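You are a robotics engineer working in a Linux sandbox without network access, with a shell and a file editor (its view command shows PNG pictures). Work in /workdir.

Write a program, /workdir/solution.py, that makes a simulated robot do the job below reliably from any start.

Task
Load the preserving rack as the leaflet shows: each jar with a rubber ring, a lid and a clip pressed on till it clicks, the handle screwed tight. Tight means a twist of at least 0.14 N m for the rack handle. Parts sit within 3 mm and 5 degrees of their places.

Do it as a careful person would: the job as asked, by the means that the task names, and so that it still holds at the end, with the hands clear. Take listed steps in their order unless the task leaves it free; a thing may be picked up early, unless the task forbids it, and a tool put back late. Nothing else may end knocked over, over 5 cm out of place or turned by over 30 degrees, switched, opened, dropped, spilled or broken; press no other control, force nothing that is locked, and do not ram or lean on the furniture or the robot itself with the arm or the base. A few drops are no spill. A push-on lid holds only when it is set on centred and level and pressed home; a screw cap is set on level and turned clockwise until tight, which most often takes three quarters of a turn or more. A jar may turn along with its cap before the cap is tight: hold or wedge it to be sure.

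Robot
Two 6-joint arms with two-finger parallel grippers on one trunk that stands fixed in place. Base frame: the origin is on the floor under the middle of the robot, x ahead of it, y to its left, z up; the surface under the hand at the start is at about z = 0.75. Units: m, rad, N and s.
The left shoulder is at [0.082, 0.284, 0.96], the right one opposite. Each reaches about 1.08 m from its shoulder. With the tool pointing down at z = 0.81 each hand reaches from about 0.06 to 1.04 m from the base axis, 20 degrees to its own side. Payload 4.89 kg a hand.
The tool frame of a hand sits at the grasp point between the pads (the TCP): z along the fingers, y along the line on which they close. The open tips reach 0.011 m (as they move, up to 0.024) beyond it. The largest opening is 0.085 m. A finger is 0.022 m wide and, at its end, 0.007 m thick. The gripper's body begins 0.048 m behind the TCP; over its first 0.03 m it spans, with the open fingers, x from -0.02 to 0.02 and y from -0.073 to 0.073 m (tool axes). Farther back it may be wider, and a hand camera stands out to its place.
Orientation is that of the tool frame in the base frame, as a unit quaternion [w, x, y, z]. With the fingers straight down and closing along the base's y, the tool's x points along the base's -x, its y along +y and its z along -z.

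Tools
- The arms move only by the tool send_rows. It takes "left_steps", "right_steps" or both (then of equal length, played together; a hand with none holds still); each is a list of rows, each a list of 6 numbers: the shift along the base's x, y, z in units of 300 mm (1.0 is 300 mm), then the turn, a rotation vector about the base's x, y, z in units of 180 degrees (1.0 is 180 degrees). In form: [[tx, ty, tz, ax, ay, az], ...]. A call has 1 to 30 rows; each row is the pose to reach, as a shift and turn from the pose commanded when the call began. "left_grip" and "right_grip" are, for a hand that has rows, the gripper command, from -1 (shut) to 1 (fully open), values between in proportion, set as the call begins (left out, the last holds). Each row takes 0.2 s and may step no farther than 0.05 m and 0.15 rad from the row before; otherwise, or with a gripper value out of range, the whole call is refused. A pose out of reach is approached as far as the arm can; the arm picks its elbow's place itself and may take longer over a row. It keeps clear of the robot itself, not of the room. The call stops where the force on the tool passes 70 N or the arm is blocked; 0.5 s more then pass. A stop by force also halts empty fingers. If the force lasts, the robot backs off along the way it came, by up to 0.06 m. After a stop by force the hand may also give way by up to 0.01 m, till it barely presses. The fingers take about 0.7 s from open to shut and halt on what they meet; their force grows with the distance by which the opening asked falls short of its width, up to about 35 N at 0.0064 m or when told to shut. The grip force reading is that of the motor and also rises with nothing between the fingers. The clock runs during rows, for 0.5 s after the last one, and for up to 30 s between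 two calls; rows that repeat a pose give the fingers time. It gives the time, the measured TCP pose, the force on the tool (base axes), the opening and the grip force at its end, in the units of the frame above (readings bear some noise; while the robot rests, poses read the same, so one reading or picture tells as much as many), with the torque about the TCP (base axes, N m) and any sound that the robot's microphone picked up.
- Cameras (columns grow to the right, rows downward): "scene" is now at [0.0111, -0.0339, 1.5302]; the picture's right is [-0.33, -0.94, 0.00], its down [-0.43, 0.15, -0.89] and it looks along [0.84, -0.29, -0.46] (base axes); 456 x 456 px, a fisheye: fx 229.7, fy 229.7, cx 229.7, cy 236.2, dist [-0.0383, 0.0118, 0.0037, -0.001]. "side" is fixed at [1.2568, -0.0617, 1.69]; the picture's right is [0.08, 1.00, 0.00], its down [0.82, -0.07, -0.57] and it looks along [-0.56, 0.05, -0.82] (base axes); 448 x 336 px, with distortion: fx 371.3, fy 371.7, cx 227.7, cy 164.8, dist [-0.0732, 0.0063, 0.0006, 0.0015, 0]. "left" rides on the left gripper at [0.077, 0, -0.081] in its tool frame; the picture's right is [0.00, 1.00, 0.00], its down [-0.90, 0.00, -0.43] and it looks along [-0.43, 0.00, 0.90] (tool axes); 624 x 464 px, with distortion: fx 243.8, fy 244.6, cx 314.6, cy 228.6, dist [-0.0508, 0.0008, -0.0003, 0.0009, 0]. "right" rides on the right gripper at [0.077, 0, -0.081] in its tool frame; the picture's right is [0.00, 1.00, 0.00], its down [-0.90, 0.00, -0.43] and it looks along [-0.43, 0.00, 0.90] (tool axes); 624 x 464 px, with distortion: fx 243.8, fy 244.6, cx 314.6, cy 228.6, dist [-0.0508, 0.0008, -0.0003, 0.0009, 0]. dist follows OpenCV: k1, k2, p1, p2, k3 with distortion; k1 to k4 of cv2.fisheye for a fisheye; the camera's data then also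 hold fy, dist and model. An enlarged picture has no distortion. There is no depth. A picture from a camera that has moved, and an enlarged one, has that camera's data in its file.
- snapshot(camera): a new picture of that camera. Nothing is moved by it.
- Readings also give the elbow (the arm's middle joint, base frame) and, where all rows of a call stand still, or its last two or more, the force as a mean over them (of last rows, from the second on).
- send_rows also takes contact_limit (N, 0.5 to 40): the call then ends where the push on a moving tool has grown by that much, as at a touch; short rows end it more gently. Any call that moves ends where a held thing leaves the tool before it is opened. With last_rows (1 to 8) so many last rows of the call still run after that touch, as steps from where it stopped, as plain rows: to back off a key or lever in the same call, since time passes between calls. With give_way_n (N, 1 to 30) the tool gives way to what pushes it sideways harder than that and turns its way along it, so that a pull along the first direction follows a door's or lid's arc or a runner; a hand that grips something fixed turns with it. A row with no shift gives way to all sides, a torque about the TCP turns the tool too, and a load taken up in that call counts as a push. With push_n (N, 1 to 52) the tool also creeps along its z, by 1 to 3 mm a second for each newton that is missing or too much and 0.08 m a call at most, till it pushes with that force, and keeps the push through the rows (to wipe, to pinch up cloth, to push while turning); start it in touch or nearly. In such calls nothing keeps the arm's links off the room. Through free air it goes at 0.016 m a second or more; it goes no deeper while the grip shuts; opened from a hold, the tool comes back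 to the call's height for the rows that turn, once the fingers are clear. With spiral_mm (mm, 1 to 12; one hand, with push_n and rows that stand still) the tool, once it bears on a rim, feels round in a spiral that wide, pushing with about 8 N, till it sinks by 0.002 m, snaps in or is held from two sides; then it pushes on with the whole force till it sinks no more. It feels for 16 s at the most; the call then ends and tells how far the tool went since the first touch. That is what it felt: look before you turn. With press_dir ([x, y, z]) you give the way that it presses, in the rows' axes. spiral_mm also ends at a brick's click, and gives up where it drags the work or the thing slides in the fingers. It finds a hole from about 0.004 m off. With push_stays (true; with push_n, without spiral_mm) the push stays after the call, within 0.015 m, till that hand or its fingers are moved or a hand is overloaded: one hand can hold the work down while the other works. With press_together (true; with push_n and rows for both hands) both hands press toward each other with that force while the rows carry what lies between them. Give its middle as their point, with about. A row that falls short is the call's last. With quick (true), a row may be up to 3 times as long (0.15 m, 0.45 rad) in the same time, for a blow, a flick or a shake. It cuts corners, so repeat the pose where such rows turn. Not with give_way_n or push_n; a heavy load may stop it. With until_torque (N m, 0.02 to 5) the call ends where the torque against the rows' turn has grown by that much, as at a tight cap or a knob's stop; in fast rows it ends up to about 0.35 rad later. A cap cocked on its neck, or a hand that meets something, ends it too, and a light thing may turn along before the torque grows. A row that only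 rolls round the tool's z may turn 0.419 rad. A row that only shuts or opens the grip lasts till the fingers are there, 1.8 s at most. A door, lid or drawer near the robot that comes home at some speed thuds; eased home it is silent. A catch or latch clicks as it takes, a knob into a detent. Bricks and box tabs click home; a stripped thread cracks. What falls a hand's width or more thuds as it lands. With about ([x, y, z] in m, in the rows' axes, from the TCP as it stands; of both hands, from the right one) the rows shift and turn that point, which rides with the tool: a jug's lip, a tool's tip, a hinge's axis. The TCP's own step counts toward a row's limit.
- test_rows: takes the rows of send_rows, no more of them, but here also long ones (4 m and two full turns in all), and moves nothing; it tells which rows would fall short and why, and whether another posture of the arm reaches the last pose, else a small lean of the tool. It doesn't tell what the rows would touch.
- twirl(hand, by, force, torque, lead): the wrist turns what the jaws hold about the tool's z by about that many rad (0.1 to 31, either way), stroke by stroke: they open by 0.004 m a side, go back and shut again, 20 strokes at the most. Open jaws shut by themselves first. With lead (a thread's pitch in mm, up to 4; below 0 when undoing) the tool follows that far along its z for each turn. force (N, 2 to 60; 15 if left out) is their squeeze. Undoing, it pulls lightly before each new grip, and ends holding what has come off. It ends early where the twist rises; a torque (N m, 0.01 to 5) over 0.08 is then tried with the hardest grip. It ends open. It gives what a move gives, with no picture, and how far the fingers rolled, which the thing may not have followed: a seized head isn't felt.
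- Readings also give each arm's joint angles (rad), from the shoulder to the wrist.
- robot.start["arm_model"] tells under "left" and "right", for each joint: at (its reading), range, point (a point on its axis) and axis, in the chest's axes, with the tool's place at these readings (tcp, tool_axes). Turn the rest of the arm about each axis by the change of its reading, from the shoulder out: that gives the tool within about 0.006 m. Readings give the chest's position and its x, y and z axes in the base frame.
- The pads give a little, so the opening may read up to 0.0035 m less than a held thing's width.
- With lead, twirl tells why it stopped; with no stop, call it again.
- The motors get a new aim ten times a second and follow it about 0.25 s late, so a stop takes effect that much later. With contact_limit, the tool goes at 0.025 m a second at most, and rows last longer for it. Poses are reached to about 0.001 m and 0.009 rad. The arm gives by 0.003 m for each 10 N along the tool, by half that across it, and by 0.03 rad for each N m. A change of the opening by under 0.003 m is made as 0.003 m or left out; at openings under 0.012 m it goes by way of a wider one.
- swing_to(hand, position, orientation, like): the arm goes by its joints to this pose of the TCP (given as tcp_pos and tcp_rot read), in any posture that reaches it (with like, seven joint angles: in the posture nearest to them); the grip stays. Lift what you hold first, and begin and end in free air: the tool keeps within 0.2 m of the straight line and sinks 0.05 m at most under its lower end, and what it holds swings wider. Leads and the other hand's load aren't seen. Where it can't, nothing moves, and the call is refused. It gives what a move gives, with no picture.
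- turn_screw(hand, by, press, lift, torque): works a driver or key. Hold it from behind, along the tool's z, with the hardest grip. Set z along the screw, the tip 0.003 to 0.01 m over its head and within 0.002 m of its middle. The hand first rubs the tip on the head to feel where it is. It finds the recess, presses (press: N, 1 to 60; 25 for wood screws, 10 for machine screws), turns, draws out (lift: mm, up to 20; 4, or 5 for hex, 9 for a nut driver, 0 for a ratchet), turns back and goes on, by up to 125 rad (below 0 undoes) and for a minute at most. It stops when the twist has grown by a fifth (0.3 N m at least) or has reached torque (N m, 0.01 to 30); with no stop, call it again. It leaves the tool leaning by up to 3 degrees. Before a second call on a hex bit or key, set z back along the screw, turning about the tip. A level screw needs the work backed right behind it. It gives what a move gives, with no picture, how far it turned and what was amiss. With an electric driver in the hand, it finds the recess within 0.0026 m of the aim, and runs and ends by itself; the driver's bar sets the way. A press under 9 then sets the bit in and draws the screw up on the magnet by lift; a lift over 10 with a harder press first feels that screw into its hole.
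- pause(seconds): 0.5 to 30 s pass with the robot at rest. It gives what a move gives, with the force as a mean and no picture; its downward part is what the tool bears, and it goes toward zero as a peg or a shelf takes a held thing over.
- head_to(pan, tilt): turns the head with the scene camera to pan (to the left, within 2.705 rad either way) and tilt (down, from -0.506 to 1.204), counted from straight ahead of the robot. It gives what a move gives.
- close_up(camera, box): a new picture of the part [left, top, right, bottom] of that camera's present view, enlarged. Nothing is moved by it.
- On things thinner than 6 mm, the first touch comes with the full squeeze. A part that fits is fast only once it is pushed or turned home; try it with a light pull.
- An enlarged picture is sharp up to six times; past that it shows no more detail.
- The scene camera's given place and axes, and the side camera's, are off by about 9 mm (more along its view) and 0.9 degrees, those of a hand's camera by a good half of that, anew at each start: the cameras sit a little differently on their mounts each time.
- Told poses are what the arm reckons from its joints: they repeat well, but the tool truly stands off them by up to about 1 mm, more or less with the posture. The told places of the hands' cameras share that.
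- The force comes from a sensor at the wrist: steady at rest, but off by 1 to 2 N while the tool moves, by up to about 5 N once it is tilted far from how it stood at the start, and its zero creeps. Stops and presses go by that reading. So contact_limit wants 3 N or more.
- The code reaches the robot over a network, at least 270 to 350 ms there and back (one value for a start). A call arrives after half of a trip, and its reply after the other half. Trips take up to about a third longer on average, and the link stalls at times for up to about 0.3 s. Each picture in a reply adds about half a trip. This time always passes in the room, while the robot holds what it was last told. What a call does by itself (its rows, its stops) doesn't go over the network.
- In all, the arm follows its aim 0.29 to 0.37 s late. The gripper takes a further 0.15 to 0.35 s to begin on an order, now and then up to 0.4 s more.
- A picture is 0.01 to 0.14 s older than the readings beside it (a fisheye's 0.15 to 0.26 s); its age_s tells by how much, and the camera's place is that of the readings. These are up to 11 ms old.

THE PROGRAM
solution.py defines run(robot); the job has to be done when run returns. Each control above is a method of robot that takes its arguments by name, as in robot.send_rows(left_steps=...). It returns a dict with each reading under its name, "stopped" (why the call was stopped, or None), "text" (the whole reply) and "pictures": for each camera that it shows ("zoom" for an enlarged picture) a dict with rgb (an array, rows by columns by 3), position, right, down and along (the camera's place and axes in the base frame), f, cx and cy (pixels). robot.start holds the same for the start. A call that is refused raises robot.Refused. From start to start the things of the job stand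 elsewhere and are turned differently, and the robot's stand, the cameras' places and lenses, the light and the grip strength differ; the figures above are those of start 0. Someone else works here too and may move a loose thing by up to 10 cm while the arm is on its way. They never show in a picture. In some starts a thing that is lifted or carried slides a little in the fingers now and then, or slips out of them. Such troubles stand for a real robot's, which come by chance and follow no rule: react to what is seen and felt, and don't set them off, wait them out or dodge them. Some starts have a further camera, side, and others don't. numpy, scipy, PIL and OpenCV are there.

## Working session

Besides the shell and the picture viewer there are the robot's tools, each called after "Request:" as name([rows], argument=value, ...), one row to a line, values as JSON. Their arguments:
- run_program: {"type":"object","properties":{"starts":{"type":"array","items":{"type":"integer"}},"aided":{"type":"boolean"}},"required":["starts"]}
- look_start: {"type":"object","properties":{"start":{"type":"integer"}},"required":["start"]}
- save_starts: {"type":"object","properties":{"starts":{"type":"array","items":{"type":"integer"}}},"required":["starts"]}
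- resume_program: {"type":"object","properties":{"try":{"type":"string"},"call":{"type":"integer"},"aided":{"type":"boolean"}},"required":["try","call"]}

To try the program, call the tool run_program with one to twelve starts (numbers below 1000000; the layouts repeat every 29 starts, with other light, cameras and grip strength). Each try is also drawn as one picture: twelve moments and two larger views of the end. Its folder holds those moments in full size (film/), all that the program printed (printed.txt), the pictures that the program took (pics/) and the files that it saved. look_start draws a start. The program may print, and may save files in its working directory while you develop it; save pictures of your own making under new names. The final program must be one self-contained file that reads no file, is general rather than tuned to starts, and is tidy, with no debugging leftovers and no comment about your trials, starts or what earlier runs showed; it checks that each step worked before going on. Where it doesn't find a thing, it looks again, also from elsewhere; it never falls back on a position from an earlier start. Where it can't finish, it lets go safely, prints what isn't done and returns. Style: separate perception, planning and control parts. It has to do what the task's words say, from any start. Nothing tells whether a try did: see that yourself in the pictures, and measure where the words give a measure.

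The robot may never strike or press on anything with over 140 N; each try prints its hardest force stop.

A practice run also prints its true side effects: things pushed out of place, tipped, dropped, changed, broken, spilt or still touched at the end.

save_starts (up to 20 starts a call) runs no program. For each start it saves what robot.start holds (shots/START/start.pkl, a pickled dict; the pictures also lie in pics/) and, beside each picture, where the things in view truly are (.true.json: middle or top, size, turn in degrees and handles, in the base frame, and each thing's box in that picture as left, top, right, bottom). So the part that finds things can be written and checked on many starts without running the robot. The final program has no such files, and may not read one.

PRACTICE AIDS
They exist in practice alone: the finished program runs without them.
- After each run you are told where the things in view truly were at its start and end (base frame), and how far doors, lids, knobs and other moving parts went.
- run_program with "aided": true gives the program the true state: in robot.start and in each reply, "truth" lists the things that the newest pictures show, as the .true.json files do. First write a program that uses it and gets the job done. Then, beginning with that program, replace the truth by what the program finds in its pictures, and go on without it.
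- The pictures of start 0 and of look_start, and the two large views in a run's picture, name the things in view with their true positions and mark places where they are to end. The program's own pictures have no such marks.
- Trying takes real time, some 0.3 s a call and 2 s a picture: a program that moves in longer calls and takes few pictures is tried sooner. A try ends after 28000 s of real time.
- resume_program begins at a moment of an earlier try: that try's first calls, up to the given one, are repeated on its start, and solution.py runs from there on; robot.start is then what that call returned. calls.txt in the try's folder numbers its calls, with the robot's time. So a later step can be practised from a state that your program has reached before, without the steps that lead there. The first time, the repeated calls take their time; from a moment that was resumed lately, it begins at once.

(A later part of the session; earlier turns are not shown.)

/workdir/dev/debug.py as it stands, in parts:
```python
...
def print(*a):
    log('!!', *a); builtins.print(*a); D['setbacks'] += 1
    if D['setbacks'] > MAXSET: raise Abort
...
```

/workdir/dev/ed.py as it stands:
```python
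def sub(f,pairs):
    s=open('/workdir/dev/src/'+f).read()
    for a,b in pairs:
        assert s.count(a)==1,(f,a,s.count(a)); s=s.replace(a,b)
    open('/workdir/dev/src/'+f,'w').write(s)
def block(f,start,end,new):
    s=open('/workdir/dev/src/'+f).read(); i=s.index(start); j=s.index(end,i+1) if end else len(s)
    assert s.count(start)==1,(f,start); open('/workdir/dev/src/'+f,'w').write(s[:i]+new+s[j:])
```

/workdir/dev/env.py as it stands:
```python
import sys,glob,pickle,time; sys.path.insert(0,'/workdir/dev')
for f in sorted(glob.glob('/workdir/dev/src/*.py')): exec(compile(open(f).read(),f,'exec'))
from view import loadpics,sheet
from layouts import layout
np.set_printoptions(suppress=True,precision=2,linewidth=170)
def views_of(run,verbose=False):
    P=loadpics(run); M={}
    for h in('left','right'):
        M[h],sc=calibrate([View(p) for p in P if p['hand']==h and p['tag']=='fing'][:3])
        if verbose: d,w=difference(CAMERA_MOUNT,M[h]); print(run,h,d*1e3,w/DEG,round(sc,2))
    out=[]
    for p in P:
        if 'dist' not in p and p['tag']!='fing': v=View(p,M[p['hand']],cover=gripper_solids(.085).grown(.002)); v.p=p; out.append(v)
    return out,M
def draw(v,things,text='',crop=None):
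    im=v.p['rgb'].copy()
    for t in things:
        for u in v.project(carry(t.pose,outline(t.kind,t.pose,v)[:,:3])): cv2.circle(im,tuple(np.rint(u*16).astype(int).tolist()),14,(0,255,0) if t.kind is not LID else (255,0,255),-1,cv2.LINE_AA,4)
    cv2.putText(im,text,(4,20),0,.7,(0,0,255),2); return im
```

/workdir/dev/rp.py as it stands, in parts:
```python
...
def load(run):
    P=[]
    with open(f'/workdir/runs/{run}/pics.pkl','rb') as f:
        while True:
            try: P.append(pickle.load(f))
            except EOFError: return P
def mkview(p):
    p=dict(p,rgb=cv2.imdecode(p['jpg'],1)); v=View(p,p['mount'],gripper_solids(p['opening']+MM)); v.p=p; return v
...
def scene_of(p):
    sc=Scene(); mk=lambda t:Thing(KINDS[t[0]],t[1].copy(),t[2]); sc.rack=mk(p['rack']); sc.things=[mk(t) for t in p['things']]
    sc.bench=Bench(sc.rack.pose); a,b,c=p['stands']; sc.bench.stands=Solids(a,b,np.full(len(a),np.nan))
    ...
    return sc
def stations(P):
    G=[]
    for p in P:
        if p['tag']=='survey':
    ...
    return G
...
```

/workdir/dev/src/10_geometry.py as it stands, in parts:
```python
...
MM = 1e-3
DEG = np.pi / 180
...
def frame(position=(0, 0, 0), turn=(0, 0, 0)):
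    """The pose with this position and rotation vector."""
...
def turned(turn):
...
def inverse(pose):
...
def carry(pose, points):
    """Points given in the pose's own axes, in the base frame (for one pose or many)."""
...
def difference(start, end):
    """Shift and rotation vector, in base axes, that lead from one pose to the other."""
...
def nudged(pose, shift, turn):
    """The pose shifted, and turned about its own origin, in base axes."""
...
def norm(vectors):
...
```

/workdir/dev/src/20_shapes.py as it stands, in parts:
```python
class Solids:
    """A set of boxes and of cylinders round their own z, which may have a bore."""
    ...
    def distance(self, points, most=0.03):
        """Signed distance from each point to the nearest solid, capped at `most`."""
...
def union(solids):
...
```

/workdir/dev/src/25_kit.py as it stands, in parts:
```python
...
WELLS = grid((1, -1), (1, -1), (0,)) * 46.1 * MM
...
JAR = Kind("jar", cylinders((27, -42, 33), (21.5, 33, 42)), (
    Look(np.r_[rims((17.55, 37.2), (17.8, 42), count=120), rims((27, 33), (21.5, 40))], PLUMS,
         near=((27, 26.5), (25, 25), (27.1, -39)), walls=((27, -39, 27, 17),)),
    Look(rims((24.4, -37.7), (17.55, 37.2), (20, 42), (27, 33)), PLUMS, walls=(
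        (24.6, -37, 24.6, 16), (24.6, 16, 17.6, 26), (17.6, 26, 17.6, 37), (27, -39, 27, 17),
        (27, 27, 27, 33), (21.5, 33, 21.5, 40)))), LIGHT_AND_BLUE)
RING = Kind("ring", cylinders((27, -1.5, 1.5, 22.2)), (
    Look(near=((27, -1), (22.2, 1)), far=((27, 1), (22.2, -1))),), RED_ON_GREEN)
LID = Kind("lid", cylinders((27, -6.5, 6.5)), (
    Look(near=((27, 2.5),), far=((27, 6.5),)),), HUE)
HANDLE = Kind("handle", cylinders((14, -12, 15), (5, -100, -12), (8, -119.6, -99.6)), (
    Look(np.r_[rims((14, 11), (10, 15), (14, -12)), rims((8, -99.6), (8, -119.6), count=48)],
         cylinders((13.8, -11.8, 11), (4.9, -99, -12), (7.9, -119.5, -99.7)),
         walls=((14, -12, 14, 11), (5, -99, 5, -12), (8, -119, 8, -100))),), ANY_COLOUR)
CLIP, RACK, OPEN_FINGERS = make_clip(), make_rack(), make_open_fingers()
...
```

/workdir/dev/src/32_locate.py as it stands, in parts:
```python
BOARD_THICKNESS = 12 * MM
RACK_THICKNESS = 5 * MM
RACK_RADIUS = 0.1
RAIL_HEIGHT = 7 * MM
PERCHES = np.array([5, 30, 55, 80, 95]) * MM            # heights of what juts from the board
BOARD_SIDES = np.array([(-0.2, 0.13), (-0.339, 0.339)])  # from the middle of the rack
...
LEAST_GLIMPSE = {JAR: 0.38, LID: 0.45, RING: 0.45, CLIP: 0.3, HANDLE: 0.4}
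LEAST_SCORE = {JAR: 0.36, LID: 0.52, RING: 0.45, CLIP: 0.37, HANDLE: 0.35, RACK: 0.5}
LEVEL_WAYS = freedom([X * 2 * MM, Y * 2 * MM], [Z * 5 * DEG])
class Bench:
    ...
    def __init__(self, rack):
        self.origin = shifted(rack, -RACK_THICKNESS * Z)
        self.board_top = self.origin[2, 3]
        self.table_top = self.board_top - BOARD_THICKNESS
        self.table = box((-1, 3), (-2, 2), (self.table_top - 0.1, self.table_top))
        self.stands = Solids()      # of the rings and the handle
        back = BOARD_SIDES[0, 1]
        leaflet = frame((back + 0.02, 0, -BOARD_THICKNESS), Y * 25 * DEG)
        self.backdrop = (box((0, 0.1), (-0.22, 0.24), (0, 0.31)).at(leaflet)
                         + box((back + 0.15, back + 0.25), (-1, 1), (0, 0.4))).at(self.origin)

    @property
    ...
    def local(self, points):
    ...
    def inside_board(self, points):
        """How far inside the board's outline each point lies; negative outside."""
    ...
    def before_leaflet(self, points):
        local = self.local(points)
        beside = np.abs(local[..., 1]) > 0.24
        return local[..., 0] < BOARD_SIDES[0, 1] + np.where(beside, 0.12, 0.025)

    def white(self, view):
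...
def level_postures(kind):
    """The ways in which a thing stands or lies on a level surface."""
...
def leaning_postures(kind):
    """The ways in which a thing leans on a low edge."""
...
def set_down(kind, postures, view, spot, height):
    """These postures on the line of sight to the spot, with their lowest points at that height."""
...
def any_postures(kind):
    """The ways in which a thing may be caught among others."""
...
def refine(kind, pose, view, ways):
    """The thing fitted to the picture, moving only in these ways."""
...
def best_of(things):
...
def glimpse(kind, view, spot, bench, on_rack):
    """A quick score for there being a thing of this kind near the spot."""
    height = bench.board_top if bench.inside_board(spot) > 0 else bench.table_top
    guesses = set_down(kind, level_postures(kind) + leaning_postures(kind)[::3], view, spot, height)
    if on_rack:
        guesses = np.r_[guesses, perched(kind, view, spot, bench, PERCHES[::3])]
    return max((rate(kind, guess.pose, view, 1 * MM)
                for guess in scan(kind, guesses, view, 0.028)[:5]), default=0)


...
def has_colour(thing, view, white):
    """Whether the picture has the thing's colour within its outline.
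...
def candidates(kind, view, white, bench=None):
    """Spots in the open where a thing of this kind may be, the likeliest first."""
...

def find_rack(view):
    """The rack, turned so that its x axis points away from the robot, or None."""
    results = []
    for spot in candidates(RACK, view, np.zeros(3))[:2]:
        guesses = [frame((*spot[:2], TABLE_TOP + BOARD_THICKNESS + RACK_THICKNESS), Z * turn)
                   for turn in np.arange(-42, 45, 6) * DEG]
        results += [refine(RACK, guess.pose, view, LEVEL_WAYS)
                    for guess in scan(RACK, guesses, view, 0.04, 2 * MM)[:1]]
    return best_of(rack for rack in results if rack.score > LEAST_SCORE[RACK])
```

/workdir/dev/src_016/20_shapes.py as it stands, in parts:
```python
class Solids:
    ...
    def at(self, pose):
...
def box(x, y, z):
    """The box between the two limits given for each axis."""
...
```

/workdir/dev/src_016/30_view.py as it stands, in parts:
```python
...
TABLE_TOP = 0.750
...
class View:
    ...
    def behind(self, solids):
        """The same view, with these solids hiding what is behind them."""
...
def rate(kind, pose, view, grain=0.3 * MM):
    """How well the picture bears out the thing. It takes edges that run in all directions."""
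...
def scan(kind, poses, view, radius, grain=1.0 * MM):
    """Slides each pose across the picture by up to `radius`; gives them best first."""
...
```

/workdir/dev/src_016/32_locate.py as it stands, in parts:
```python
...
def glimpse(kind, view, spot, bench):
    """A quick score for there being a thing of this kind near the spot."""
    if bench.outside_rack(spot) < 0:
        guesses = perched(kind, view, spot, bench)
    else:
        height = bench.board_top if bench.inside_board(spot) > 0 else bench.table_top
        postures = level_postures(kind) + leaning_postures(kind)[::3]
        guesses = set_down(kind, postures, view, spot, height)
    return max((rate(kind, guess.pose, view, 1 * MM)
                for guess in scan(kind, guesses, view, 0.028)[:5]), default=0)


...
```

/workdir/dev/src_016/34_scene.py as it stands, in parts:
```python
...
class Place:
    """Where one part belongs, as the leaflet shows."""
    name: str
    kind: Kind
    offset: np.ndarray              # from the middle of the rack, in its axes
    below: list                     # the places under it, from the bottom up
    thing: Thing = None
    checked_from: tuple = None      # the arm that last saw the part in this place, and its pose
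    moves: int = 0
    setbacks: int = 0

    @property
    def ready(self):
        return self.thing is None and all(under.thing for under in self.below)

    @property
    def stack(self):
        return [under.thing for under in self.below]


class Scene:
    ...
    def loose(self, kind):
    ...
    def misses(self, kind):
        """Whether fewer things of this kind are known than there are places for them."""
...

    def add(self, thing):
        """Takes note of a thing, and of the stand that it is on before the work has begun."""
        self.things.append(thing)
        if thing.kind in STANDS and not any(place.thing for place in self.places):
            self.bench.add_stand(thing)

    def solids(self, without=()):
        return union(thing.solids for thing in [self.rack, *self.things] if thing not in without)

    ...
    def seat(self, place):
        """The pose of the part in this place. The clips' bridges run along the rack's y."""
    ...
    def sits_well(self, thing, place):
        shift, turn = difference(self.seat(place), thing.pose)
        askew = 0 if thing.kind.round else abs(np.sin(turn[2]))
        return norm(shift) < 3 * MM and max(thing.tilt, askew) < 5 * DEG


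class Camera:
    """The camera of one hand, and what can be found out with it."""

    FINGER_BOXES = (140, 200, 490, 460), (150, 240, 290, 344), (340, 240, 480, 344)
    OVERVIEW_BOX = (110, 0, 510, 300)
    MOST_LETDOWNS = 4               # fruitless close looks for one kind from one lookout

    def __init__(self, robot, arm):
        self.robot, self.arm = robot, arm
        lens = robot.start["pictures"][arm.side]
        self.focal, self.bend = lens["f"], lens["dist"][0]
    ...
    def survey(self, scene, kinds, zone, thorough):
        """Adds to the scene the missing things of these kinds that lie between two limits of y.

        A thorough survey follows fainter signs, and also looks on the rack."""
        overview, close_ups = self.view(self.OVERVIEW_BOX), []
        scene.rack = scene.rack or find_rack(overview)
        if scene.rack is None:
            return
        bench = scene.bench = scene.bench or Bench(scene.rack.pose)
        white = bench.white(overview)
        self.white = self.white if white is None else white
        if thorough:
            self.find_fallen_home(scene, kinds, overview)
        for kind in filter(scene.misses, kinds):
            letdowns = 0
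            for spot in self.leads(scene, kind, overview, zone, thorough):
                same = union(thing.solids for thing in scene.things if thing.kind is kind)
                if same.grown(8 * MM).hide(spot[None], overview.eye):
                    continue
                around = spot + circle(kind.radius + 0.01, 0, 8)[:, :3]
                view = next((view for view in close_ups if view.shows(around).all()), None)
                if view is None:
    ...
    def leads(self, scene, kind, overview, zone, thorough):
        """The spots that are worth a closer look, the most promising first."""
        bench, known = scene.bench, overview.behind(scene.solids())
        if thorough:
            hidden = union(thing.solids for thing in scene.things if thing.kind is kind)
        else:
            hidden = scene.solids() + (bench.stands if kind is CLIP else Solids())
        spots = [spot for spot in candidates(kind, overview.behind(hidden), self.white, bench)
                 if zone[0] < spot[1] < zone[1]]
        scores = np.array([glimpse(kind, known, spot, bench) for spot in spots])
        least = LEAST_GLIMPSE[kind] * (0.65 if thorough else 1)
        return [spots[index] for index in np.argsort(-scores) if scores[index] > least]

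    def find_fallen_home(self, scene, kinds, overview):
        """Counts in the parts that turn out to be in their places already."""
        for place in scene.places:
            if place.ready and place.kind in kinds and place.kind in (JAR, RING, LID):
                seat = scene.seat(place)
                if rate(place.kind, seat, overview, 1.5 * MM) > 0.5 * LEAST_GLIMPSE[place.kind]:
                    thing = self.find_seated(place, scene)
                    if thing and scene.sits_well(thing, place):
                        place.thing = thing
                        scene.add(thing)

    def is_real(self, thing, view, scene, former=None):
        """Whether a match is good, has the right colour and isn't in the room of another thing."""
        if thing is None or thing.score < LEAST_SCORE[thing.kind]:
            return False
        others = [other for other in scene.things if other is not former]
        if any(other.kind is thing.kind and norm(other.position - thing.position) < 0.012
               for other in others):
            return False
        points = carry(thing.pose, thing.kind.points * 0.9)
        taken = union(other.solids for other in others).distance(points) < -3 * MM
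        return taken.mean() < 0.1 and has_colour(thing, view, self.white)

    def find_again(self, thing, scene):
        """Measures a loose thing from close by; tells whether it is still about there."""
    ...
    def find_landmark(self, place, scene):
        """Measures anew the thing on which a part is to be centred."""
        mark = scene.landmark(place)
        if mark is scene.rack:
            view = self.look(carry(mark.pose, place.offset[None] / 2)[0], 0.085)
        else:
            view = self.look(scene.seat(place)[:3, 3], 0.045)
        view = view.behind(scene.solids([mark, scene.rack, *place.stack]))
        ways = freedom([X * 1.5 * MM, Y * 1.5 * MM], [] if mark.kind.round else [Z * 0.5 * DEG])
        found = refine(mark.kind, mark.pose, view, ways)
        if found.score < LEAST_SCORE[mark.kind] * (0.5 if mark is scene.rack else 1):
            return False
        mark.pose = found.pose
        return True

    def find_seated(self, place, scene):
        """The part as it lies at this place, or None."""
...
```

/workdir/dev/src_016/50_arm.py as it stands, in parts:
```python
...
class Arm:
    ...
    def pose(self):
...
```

View /workdir/dev/a.png

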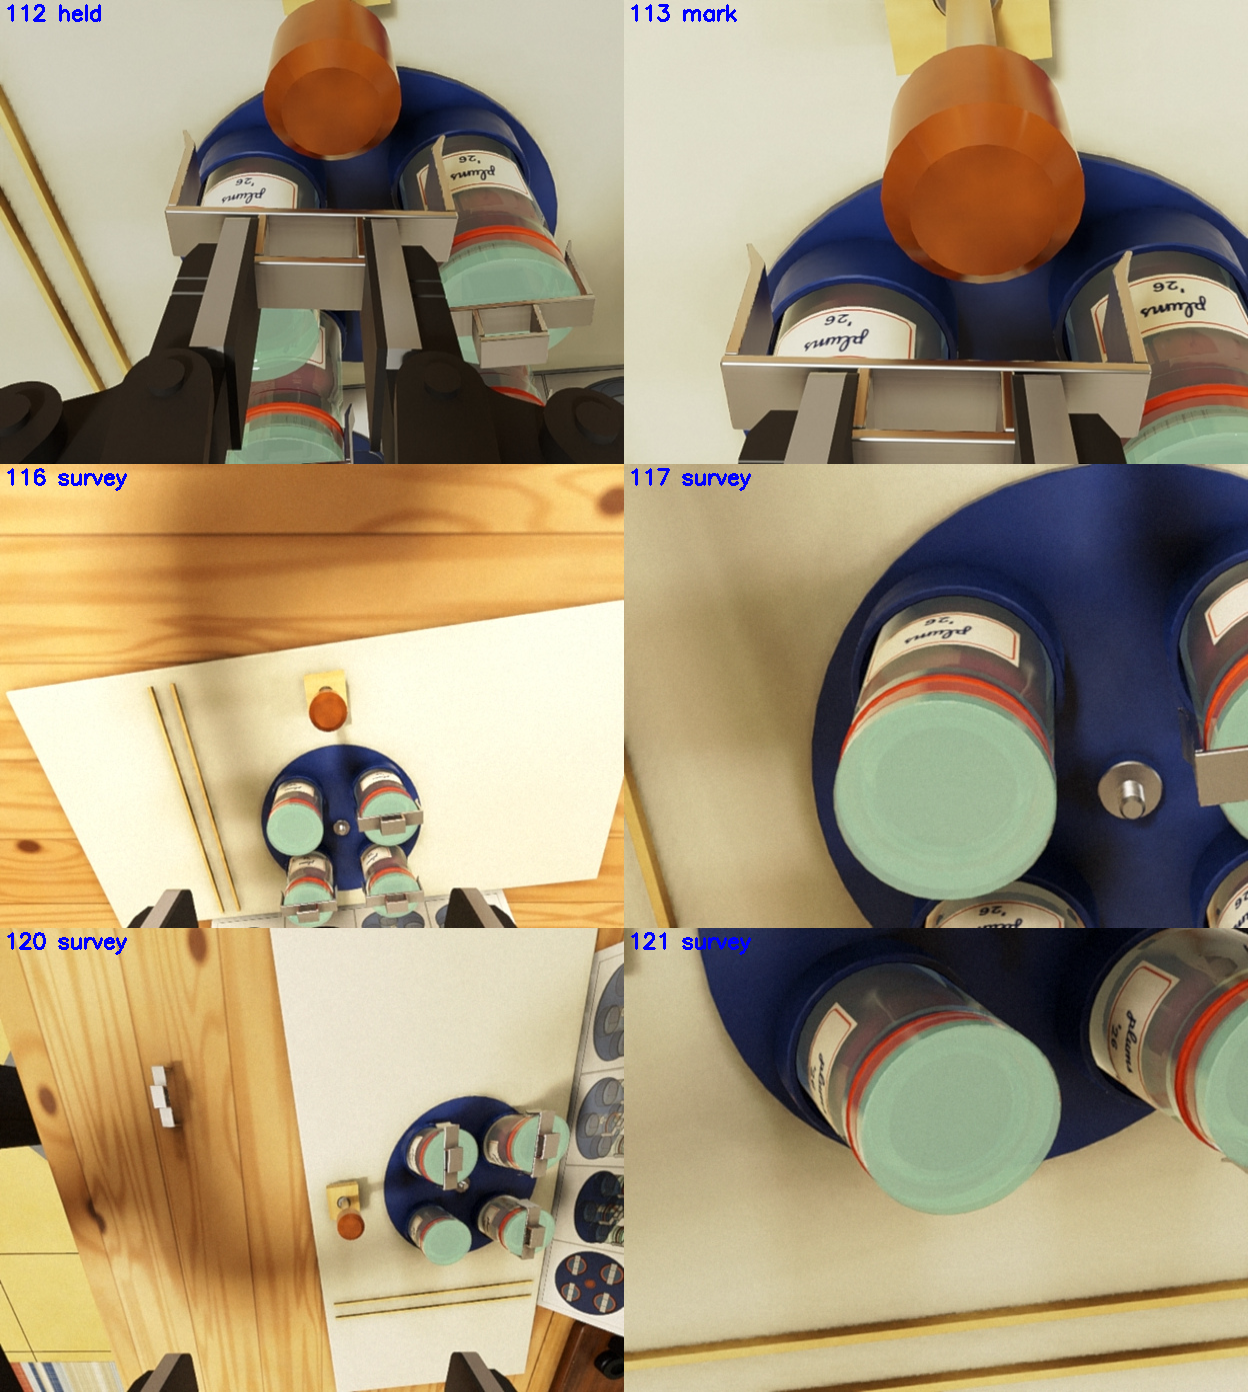

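```bash
cd /workdir/dev; cat > /tmp/t.py <<'E'
exec(open('/workdir/dev/rp.py').read())
import os
for r in sorted(glob.glob('/workdir/runs/01[2-6]_start*')):
    if not os.path.exists(r+'/pics.pkl'): continue
    r=r.split('/')[-1]; last={}
    for p in load(r):
        for t in p['truth']:
            if t['name'] not in('glass lid','rubber ring','plum jar','spring clip'):
                c=np.array(t['centre'])*1e3; k=t['name']
                if k in last and norm(c-last[k][0])>4 and norm(c-last[k][0])<130 and sum(u['name']==k for u in p['truth'])==1: print(r,p['i'],p['tag'],k,last[k],c,t.get('yaw'))
                last[k]=c,t.get('yaw')
print(last.keys())
P=load('016_start39')
for p in P:
    if p['i'] in (45,46,50,57): print(p['i'],[(t['name'][:8],np.round(np.array(t['centre'])*1e3).astype(int).tolist()) for t in p['truth'] if t['name'] in('plum jar','rubber ring')])
E
python3 /tmp/t.py | cut -c1-330; grep -c "mark .* False" ../runs/01[56]*/log.txt;  grep -c "held .* False" ../runs/01[56]*/log.txt | tr '\n' ' '
```

```text
dict_keys([])
45 [('plum jar', [583, -95, 792]), ('rubber r', [675, -250, 770]), ('plum jar', [876, -35, 809]), ('rubber r', [755, -250, 770]), ('plum jar', [877, -126, 809]), ('rubber r', [835, -250, 770]), ('plum jar', [785, -34, 809]), ('rubber r', [915, -250, 770])]
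46 [('plum jar', [784, -126, 844]), ('rubber r', [683, -239, 770]), ('plum jar', [889, -29, 809]), ('rubber r', [763, -241, 770]), ('plum jar', [888, -120, 809]), ('rubber r', [843, -243, 770]), ('plum jar', [798, -26, 809]), ('rubber r', [923, -245, 770])]
50 [('plum jar', [782, -128, 842]), ('rubber r', [683, -239, 770]), ('plum jar', [889, -29, 809]), ('rubber r', [763, -241, 770]), ('plum jar', [888, -120, 809]), ('rubber r', [843, -243, 770]), ('plum jar', [798, -26, 809]), ('rubber r', [923, -245, 770])]
57 [('plum jar', [527, -53, 789]), ('rubber r', [494, -135, 770]), ('plum jar', [740, 27, 809]), ('rubber r', [572, -153, 770]), ('plum jar', [720, -61, 809]), ('rubber r', [650, -172, 770]), ('plum jar', [652, 50, 809]), ('rubber r', [728, -191, 770])]
../runs/015_start4/log.txt:0
../runs/015_start5/log.txt:0
../runs/016_start29/log.txt:0
../runs/016_start30/log.txt:0
../runs/016_start31/log.txt:0
../runs/016_start35/log.txt:0
../runs/016_start36/log.txt:0
../runs/016_start37/log.txt:0
../runs/016_start38/log.txt:0
../runs/016_start39/log.txt:14
../runs/016_start40/log.txt:0
../runs/016_start41/log.txt:0
../runs/016_start42/log.txt:1
../runs/016_start43/log.txt:0
../runs/015_start4/log.txt:0 ../runs/015_start5/log.txt:0 ../runs/016_start29/log.txt:0 ../runs/016_start30/log.txt:0 ../runs/016_start31/log.txt:0 ../runs/016_start35/log.txt:0 ../runs/016_start36/log.txt:0 ../runs/016_start37/log.txt:0 ../runs/016_start38/log.txt:0 ../runs/016_start39/log.txt:3 ../runs/016_start40/log.txt:0 ../runs/016_start41/log.txt:0 ../runs/016_start42/log.txt:0 ../runs/016_start43/log.txt:0 
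```

```bash
cd /workdir/dev; cat ed.py; cat > /tmp/e1.py <<'E'
import sys; sys.path.insert(0,'/workdir/dev')
from ed import *
sub('src/32_locate.py',[
("""        back = BOARD_SIDES[0, 1]
        leaflet = frame((back + 0.02, 0, -BOARD_THICKNESS), Y * 25 * DEG)
        self.backdrop = (box((0, 0.1), (-0.22, 0.24), (0, 0.31)).at(leaflet)
                         + box((back + 0.15, back + 0.25), (-1, 1), (0, 0.4))).at(self.origin)
""","""        self.leaflet = self.origin @ frame((BOARD_SIDES[0, 1] + 0.02, 0, -BOARD_THICKNESS))
        self.backdrop = (box((0, 0.1), (-0.22, 0.24), (0, 0.31)).at(turned(Y * 25 * DEG))
                         + box((0.13, 0.23), (-1, 1), (0, 0.4))).at(self.leaflet)
"""),
("""        local = self.local(points)
        beside = np.abs(local[..., 1]) > 0.24
        return local[..., 0] < BOARD_SIDES[0, 1] + np.where(beside, 0.12, 0.025)
""","""        x, y, _ = carry(inverse(self.leaflet), points).T
        return x < np.where(np.abs(y) > 0.24, 0.1, 0.005)

    def level(self, points):
        \"\"\"The height of the table or the board at each point.\"\"\"
        return np.where(self.inside_board(points) > 0, self.board_top, self.table_top)
"""),
("""    height = bench.board_top if bench.inside_board(spot) > 0 else bench.table_top
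    guesses = set_down(kind, level_postures(kind) + leaning_postures(kind)[::3], view, spot, height)
""","""    postures = level_postures(kind) + leaning_postures(kind)[::3]
    guesses = set_down(kind, postures, view, spot, bench.level(spot))
"""),
("""        height = bench.board_top if bench.inside_board(spot) > 0 else bench.table_top
        poses = set_down(kind, any_postures(kind), view, spot, height)
""","""        poses = set_down(kind, any_postures(kind), view, spot, bench.level(spot))
"""),
])
s=open('src/32_locate.py').read(); i=s.index('def find_rack(view)')
s=s[:i]+'''def find_rack(view, about, load=Solids()):
    """The rack, turned within 45 degrees of this pose, or None. `load` is what it carries."""
    look = RACK.looks[0]
    loaded = replace(RACK, looks=(replace(look, opaque=look.opaque + load.at(inverse(about))),))
    results = []
    for spot in candidates(RACK, view, np.zeros(3))[:3]:
        for radius in (0.06, 0.02):
            guesses = [nudged(about, (spot - about[:3, 3]) * (1, 1, 0), Z * turn * DEG)
                       for turn in range(-42, 45, 6)]
            best = scan(loaded, guesses, view, radius, 2 * MM)[:1]
            spot = best[0].position if best else spot
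        results += [refine(loaded, guess.pose, view, LEVEL_WAYS) for guess in best]
    return best_of(replace(rack, kind=RACK) for rack in results if rack.score > LEAST_SCORE[RACK])
'''
open('src/32_locate.py','w').write(s)

sub('src/34_scene.py',[
("""    moves: int = 0
    setbacks: int = 0
""","""    steps: int = 0
    setbacks: int = 0
    squeezes: int = 0
"""),
("""    def solids(self, without=()):
""","""    def slide(self, rack):
        \"\"\"Takes note that the board, with all that is on it, now has the rack in this pose.\"\"\"
        bench, change = self.bench, rack @ inverse(self.rack.pose)
        for thing in [self.rack, *self.things]:
            if bench.inside_board(thing.position) > 0:
                thing.pose = change @ thing.pose
        for place in self.places:
            if place.checked_from:
                place.checked_from = place.checked_from[0], change @ place.checked_from[1]
        bench.origin, bench.stands = change @ bench.origin, bench.stands.at(change)

    def solids(self, without=()):
"""),
("""        return norm(shift) < 3 * MM and max(thing.tilt, askew) < 5 * DEG
""","""        return norm(shift) < 3 * MM and max(thing.tilt, askew) < 5 * DEG

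    def lying_at(self, place):
        \"\"\"The loose part that has come to lie at this place, all but right, or None.\"\"\"
        for thing in self.loose(place.kind):
            shift = thing.position - self.seat(place)[:3, 3]
            if place.kind is JAR and self.sits_well(thing, place):
                return thing
            if place.kind in (RING, LID) and thing.tilt < 30 * DEG:
                if norm(shift[:2]) < 14 * MM and abs(shift[2]) < 20 * MM:
                    return thing
        return None
"""),
("""        scene.rack = scene.rack or find_rack(overview)
""","""        scene.rack = scene.rack or find_rack(overview, frame(RACK_TOP * Z))
"""),
("""            self.find_fallen_home(scene, kinds, overview)
""","""            self.look_at_seats(scene, kinds, overview)
"""),
("""            hidden = union(thing.solids for thing in scene.things if thing.kind is kind)
        else:
""","""            alike = (RING, HANDLE) if kind in (RING, HANDLE) else (kind,)
            hidden = union(thing.solids for thing in scene.things if thing.kind in alike)
        else:
"""),
("""        scores = np.array([glimpse(kind, known, spot, bench) for spot in spots])
        least = LEAST_GLIMPSE[kind] * (0.65 if thorough else 1)
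""","""        scores = np.array([glimpse(kind, known, spot, bench, thorough) for spot in spots])
        least = LEAST_GLIMPSE[kind] * ((0 if kind in (RING, LID) else 0.65) if thorough else 1)
"""),
])
block('src/34_scene.py','    def find_fallen_home','    def is_real','''    def look_at_seats(self, scene, kinds, overview):
        """Adds the missing parts that have come to lie at an empty place."""
        for place in scene.places:
            kind = place.kind
            if not (place.ready and kind in kinds and scene.misses(kind)) or kind is CLIP:
                continue
            if rate(kind, scene.seat(place), overview, 1.5 * MM) > 0.5 * LEAST_GLIMPSE[kind]:
                thing = self.find_seated(place, scene)
                if thing and not scene.knows(thing):
                    scene.add(thing)

    def watch_rack(self, scene):
        """Finds the rack anew, in case that the board has been moved."""
        load = union(place.thing.solids for place in scene.places if place.thing)
        view = self.view(self.OVERVIEW_BOX)
        if self.arm.thing:
            view = view.behind(self.arm.thing.solids)
        found = find_rack(view, scene.rack.pose, load)
        if found and norm(carry(found.pose, WELLS) - carry(scene.rack.pose, WELLS)).max() > 3 * MM:
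            scene.slide(found.pose)

''')
sub('src/34_scene.py',[
("""        others = [other for other in scene.things if other is not former]
        if any(other.kind is thing.kind and norm(other.position - thing.position) < 0.012
               for other in others):
            return False
        points = carry(thing.pose, thing.kind.points * 0.9)
        taken = union(other.solids for other in others).distance(points) < -3 * MM
        return taken.mean() < 0.1 and has_colour(thing, view, self.white)
""","""        points = carry(thing.pose, thing.kind.points * 0.9)
        taken = scene.solids([scene.rack, former]).distance(points) < -3 * MM
        return (taken.mean() < 0.1 and not scene.knows(thing, former)
                and has_colour(thing, view, self.white))
"""),
("""    def add(self, thing):
""","""    def knows(self, thing, apart_from=None):
        return any(other.kind is thing.kind and norm(other.position - thing.position) < 0.012
                   for other in self.things if other is not apart_from)

    def add(self, thing):
"""),
("""        found = refine(mark.kind, mark.pose, view, ways)
        if found.score < LEAST_SCORE[mark.kind] * (0.5 if mark is scene.rack else 1):
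            return False
""","""        found = best_of(refine(mark.kind, guess.pose, view, ways)
                        for guess in [mark, *scan(mark.kind, [mark.pose], view, 6 * MM)])
        if found.score < LEAST_SCORE[mark.kind] * (0.5 if mark is scene.rack else 1):
            return False
"""),
])
sub('src/32_locate.py',[("RACK_RADIUS = 0.1\n","RACK_TOP = TABLE_TOP + BOARD_THICKNESS + RACK_THICKNESS\nRACK_RADIUS = 0.1\n")])
E
python3 /tmp/e1.py
cat > /tmp/t.py <<'E'
exec(open('/workdir/dev/rp.py').read())
for r in [f'016_start{s}' for s in (29,30,31,35,36,37,38,39,40,41,42,43)]:
    P=load(r)
    for g in stations(P):
        p=g[0]; v=mkview(p); t0=time.time()
        if p['rack'] is None:
            f=find_rack(v,frame(RACK_TOP*Z)); ref=P[30]['rack'][1]; n=0
        else:
            sc=scene_of(p); ld=union(pl.thing.solids for pl in sc.places if pl.thing); n=sum(bool(pl.thing) for pl in sc.places); ref=sc.rack.pose
            if n==0: continue
            f=find_rack(v,ref,ld)
        print(r,p['i'],p['hand'],n,v.eye,f and (difference(ref,f.pose)[0]*1e3,round(difference(ref,f.pose)[1][2]/DEG,1),round(f.score,2)),round(time.time()-t0,1))
E
export OMP_NUM_THREADS=1; python3 /tmp/t.py | sed 's/array//g; s/np.float64//g'
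```

```text
def sub(f,pairs):
    s=open('/workdir/dev/src/'+f).read()
    for a,b in pairs:
        assert s.count(a)==1,(f,a,s.count(a)); s=s.replace(a,b)
    open('/workdir/dev/src/'+f,'w').write(s)
def block(f,start,end,new):
    s=open('/workdir/dev/src/'+f).read(); i=s.index(start); j=s.index(end,i+1) if end else len(s)
    assert s.count(start)==1,(f,start); open('/workdir/dev/src/'+f,'w').write(s[:i]+new+s[j:])Traceback (most recent call last):
  File "/tmp/e1.py", line 3, in <module>
    sub('src/32_locate.py',[
    ~~~^^^^^^^^^^^^^^^^^^^^^
    ("""        back = BOARD_SIDES[0, 1]
    ^^^^^^^^^^^^^^^^^^^^^^^^^^^^^^^^^^^^
    ...<25 lines>...
    """),
    ^^^^^
    ])
    ^^
  File "/workdir/dev/ed.py", line 2, in sub
    s=open('/workdir/dev/src/'+f).read()
      ~~~~^^^^^^^^^^^^^^^^^^^^^^^
FileNotFoundError: [Errno 2] No such file or directory: '/workdir/dev/src/src/32_locate.py'
Traceback (most recent call last):
  File "/tmp/t.py", line 7, in <module>
    f=find_rack(v,frame(RACK_TOP*Z)); ref=P[30]['rack'][1]; n=0
                        ^^^^^^^^
NameError: name 'RACK_TOP' is not defined
```

```bash
cd /workdir/dev; sed -i "s#sub('src/#sub('#; s#block('src/#block('#" /tmp/e1.py; python3 /tmp/e1.py && OMP_NUM_THREADS=1 python3 /tmp/t.py | sed 's/array//g; s/np.float64//g' | cut -c5-130
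```

```text
start29 7 right 0 [ 0.73 -0.02  1.22] (([-0.03,  0.01, -0.  ]), (-0.0), (0.87)) 0.7
start29 98 left 12 [0.63 0.16 1.14] (([-0.87,  0.2 ,  0.  ]), (0.2), (0.63)) 0.8
start29 105 right 12 [ 0.55 -0.01  1.14] (([-0.34, -1.31,  0.  ]), (0.3), (0.67)) 0.3
start30 7 right 0 [ 0.72 -0.02  1.23] (([0.43, 0.57, 0.  ]), (-0.0), (0.87)) 0.6
start30 42 left 3 [0.48 0.1  1.15] None 0.4
start30 62 right 6 [ 0.72 -0.03  1.15] (([-0.02, -1.26,  0.  ]), (0.1), (0.75)) 0.7
start30 78 right 6 [ 0.72 -0.03  1.15] (([ 0.2 , -1.17,  0.  ]), (0.3), (0.74)) 0.7
start30 81 right 6 [ 0.72 -0.02  1.23] (([-0.07,  0.18,  0.  ]), (-0.0), (0.76)) 0.7
start30 84 right 6 [ 0.72 -0.34  1.23] None 0.0
start30 85 left 6 [0.72 0.11 1.23] (([ 0.76, -3.16,  0.  ]), (1.0), (0.67)) 0.4
start30 87 right 6 [ 0.71 -0.04  1.15] (([ 0.26, -1.09,  0.  ]), (0.1), (0.75)) 0.7
start30 92 right 6 [ 0.61 -0.    1.23] (([0.24, 0.41, 0.  ]), (-0.3), (0.65)) 0.7
start30 96 right 6 [ 0.61 -0.32  1.23] None 0.2
start30 98 left 6 [0.61 0.13 1.23] (([-0.37, -2.83,  0.  ]), (-0.5), (0.55)) 0.4
start30 99 right 6 [ 0.72 -0.04  1.15] (([-0.16, -0.86,  0.  ]), (0.2), (0.75)) 0.7
start30 103 right 6 [ 0.78 -0.04  1.2 ] (([-0.12,  0.09,  0.  ]), (0.3), (0.8)) 0.7
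start30 108 right 6 [ 0.78 -0.36  1.2 ] None 0.0
start30 109 left 6 [0.78 0.09 1.2 ] (([ 0.79, -4.15,  0.  ]), (0.0), (0.67)) 0.4
start30 111 right 6 [ 0.72 -0.03  1.15] (([ 0.05, -0.87,  0.  ]), (0.1), (0.74)) 0.7
start30 116 right 6 [ 0.72 -0.02  1.23] (([0.23, 0.06, 0.  ]), (0.2), (0.76)) 0.6
start30 121 right 6 [ 0.72 -0.34  1.23] None 0.0
start30 122 left 6 [0.72 0.11 1.23] (([ 0.26, -4.13,  0.  ]), (-0.2), (0.66)) 0.4
start31 7 right 0 [ 0.72 -0.01  1.24] (([-1.19, -0.01,  0.  ]), (-0.1), (0.83)) 0.6
start31 41 right 4 [ 0.7  -0.24  1.16] (([ 0.58, -0.46,  0.  ]), (-0.5), (0.68)) 0.6
start31 47 right 4 [ 0.79 -0.09  1.15] (([ 0.76, -0.09,  0.  ]), (-0.5), (0.7)) 0.6
start31 61 right 4 [ 0.79 -0.09  1.15] (([0.68, 0.05, 0.  ]), (-0.3), (0.69)) 0.6
start31 69 right 4 [ 0.78 -0.09  1.15] (([0.48, 0.07, 0.  ]), (-0.5), (0.65)) 0.6
start31 79 right 6 [ 0.67 -0.26  1.16] (([ 0.85, -1.17,  0.  ]), (-0.5), (0.59)) 0.6
start31 82 right 6 [ 0.72 -0.01  1.24] (([ 0.2 , -0.37,  0.  ]), (-0.1), (0.66)) 0.6
start31 84 right 6 [ 0.72 -0.33  1.24] None 0.6
start31 85 left 6 [0.72 0.1  1.24] None 0.2
start31 86 right 6 [ 0.76 -0.17  1.16] (([ 1.58, -0.25,  0.  ]), (0.9), (0.7)) 0.6
start31 90 right 6 [0.61 0.01 1.24] (([-0.56,  0.06,  0.  ]), (-0.7), (0.63)) 0.7
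start31 93 right 6 [ 0.61 -0.31  1.24] (([-0.33, -1.07,  0.  ]), (3.0), (0.63)) 0.4
start31 94 left 6 [0.61 0.12 1.24] None 0.2
start35 7 right 0 [ 0.72 -0.02  1.23] (([0.51, 0.84, 0.  ]), (-0.0), (0.84)) 0.6
start35 58 right 7 [ 0.72 -0.22  1.15] (([-0.15, -0.08, -0.  ]), (0.1), (0.75)) 0.6
start35 61 right 7 [ 0.72 -0.22  1.15] (([0.01, 0.18, 0.  ]), (0.1), (0.75)) 0.7
start35 64 right 7 [ 0.72 -0.02  1.23] (([0.25, 0.49, 0.  ]), (-0.7), (0.73)) 0.7
start35 67 right 7 [ 0.72 -0.23  1.15] (([ 0.02, -0.05,  0.  ]), (0.1), (0.76)) 0.7
start35 70 right 7 [ 0.72 -0.22  1.15] (([-0.03,  0.11,  0.  ]), (-0.0), (0.75)) 0.7
start35 73 right 7 [ 0.72 -0.22  1.15] (([-0.22,  0.02,  0.  ]), (0.1), (0.75)) 0.7
start35 76 right 7 [ 0.72 -0.22  1.15] (([0.06, 0.23, 0.  ]), (0.2), (0.75)) 0.6
start36 7 right 0 [ 0.72 -0.02  1.23] (([0.02, 0.03, 0.  ]), (0.0), (0.81)) 0.5
start36 97 left 15 [0.48 0.   1.15] None 0.3
start36 100 right 15 [0.48 0.   1.15] None 0.3
start37 7 right 0 [ 0.72 -0.02  1.22] (([-0.99,  0.61,  0.  ]), (0.2), (0.83)) 0.6
start37 94 right 12 [ 0.87 -0.36  1.13] None 0.3
start37 97 right 12 [ 0.72 -0.02  1.22] (([-0.87,  0.57,  0.  ]), (0.4), (0.74)) 0.8
start37 101 right 12 [ 0.72 -0.34  1.23] None 0.7
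start37 105 left 12 [0.72 0.11 1.23] None 0.3
start37 123 left 15 [0.86 0.08 1.11] None 0.6
start38 7 right 0 [ 0.72 -0.02  1.22] (([-0.26,  1.45,  0.  ]), (-0.1), (0.82)) 0.6
start38 40 right 3 [ 0.61 -0.    1.22] (([-0.73,  1.11,  0.  ]), (-1.0), (0.74)) 0.6
start38 45 right 3 [ 0.61 -0.32  1.22] (([-0.25,  0.82,  0.  ]), (0.2), (0.82)) 0.5
start38 103 right 15 [ 0.72 -0.02  1.22] (([0.26, 0.93, 0.  ]), (0.2), (0.71)) 1.0
start38 107 right 15 [ 0.72 -0.34  1.22] None 0.7
start38 112 left 15 [0.73 0.11 1.23] None 0.0
start38 126 right 16 [ 0.76 -0.18  1.14] (([ 0.29, -0.49,  0.  ]), (-0.6), (0.63)) 0.7
start39 7 right 0 [ 0.73 -0.02  1.23] (([-0.43,  0.91,  0.  ]), (0.1), (0.89)) 0.6
start39 43 right 3 [ 0.62 -0.    1.23] (([0.92, 0.88, 0.  ]), (0.1), (0.77)) 0.6
start39 56 right 3 [0.48 0.01 1.15] (([-143.87,   73.96,    0.  ]), (-13.5), (0.81)) 0.6
start39 97 right 3 [ 0.61 -0.24  1.15] (([-143.99,   74.12,    0.  ]), (-13.8), (0.79)) 0.5
start40 7 right 0 [ 0.73 -0.02  1.23] (([-0.,  0.,  0.]), (-0.0), (0.85)) 0.6
start40 49 left 3 [0.85 0.14 1.11] (([-1.95,  1.13,  0.  ]), (0.0), (0.71)) 0.3
start40 75 right 7 [ 0.77 -0.12  1.15] (([ 1.28, -1.16,  0.  ]), (0.8), (0.72)) 0.7
start40 77 right 7 [ 0.73 -0.02  1.23] (([ 1.29, -0.27,  0.  ]), (0.1), (0.74)) 0.7
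start40 78 right 7 [ 0.73 -0.34  1.23] None 0.2
start40 80 left 7 [0.72 0.11 1.23] None 0.4
start40 81 right 7 [ 0.62 -0.    1.23] (([ 1.22, -0.23,  0.  ]), (-0.4), (0.69)) 0.7
start40 82 right 7 [ 0.62 -0.32  1.23] None 0.2
start40 84 left 7 [0.61 0.13 1.23] None 0.4
start40 85 right 7 [ 0.79 -0.04  1.2 ] (([ 0.98, -0.21,  0.  ]), (-0.0), (0.77)) 0.7
start40 87 right 7 [ 0.79 -0.36  1.2 ] None 0.0
start40 88 left 7 [0.78 0.09 1.2 ] (([ 1.79, -3.04,  0.  ]), (1.0), (0.74)) 0.6
start40 89 right 7 [ 0.73 -0.02  1.23] (([ 1.45, -0.19,  0.  ]), (0.3), (0.75)) 0.6
start40 90 right 7 [ 0.73 -0.34  1.23] None 0.2
start40 92 left 7 [0.72 0.11 1.23] (([ 1.63, -3.01,  0.  ]), (0.9), (0.7)) 0.4
start40 93 right 7 [ 0.62 -0.    1.23] (([ 1.11, -0.4 ,  0.  ]), (-0.3), (0.69)) 0.7
start40 94 right 7 [ 0.62 -0.32  1.23] None 0.2
start40 96 left 7 [0.61 0.13 1.23] None 0.4
start40 97 right 7 [ 0.79 -0.04  1.2 ] (([ 1.81, -0.19,  0.  ]), (-0.6), (0.77)) 0.6
start40 99 right 7 [ 0.79 -0.36  1.2 ] None 0.0
start40 100 left 7 [0.78 0.09 1.2 ] (([ 1.94, -2.87,  0.  ]), (1.1), (0.75)) 0.6
start41 7 right 0 [ 0.72 -0.02  1.22] (([-0.13,  1.02,  0.  ]), (0.1), (0.86)) 0.6
start41 97 right 15 [ 0.72 -0.02  1.22] (([1.72, 0.91, 0.  ]), (0.7), (0.72)) 1.0
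start41 102 right 15 [ 0.72 -0.34  1.22] None 0.4
start41 106 left 15 [0.72 0.11 1.23] (([ 1.09, -1.01,  0.  ]), (-0.9), (0.7)) 0.6
start42 7 right 0 [ 0.72 -0.02  1.23] (([-0.02,  0.  ,  0.  ]), (0.0), (0.86)) 0.6
start42 36 left 1 [0.69 0.09 1.15] (([0.56, 0.89, 0.  ]), (0.3), (0.83)) 0.6
start42 91 left 12 [0.48 0.   1.15] (([-1.98,  0.92, -0.  ]), (-0.5), (0.53)) 0.5
start42 116 right 14 [ 0.71 -0.13  1.15] (([ 72.81, -21.36,   0.  ]), (7.8), (0.72)) 0.7
start42 120 right 14 [ 0.72 -0.02  1.23] (([ 72.85, -20.35,   0.  ]), (8.1), (0.72)) 1.0
start42 123 right 14 [ 0.72 -0.34  1.23] None 0.3
start42 124 left 14 [0.72 0.11 1.23] None 0.4
start42 125 right 14 [ 0.61 -0.    1.23] None 0.7
start42 128 right 14 [ 0.83 -0.19  1.14] (([ 73.36, -20.65,   0.  ]), (6.6), (0.76)) 0.9
start42 131 right 14 [ 0.79 -0.15  1.15] (([ 73.36, -20.47,   0.  ]), (8.1), (0.78)) 1.0
start42 135 right 14 [ 0.72 -0.02  1.23] (([ 73.06, -20.73,   0.  ]), (8.2), (0.72)) 1.0
start42 138 right 14 [ 0.72 -0.34  1.23] None 0.3
start42 139 left 14 [0.72 0.11 1.23] None 0.3
start42 140 right 14 [ 0.61 -0.    1.23] None 0.7
start42 143 right 14 [ 0.83 -0.19  1.14] (([ 72.97, -20.96,   0.  ]), (7.1), (0.76)) 1.0
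start43 7 right 0 [ 0.72 -0.01  1.23] (([0.13, 0.85, 0.  ]), (0.1), (0.88)) 0.6
start43 54 right 6 [ 0.74 -0.14  1.15] (([-0.2 , -0.14,  0.  ]), (0.1), (0.73)) 0.6
start43 60 right 6 [ 0.68 -0.25  1.15] (([-0.39, -0.4 ,  0.  ]), (0.3), (0.69)) 0.7
start43 66 right 6 [ 0.7  -0.17  1.15] (([-0.02, -0.18,  0.  ]), (-0.2), (0.71)) 0.6
start43 90 right 7 [ 0.71 -0.13  1.15] (([-0.2 , -0.27,  0.  ]), (-0.1), (0.71)) 0.6
start43 93 right 7 [ 0.76 -0.09  1.15] (([-0.06, -0.67,  0.  ]), (0.7), (0.74)) 0.7
start43 96 right 7 [ 0.76 -0.09  1.15] (([-0.03, -0.46,  0.  ]), (0.8), (0.74)) 0.7
```

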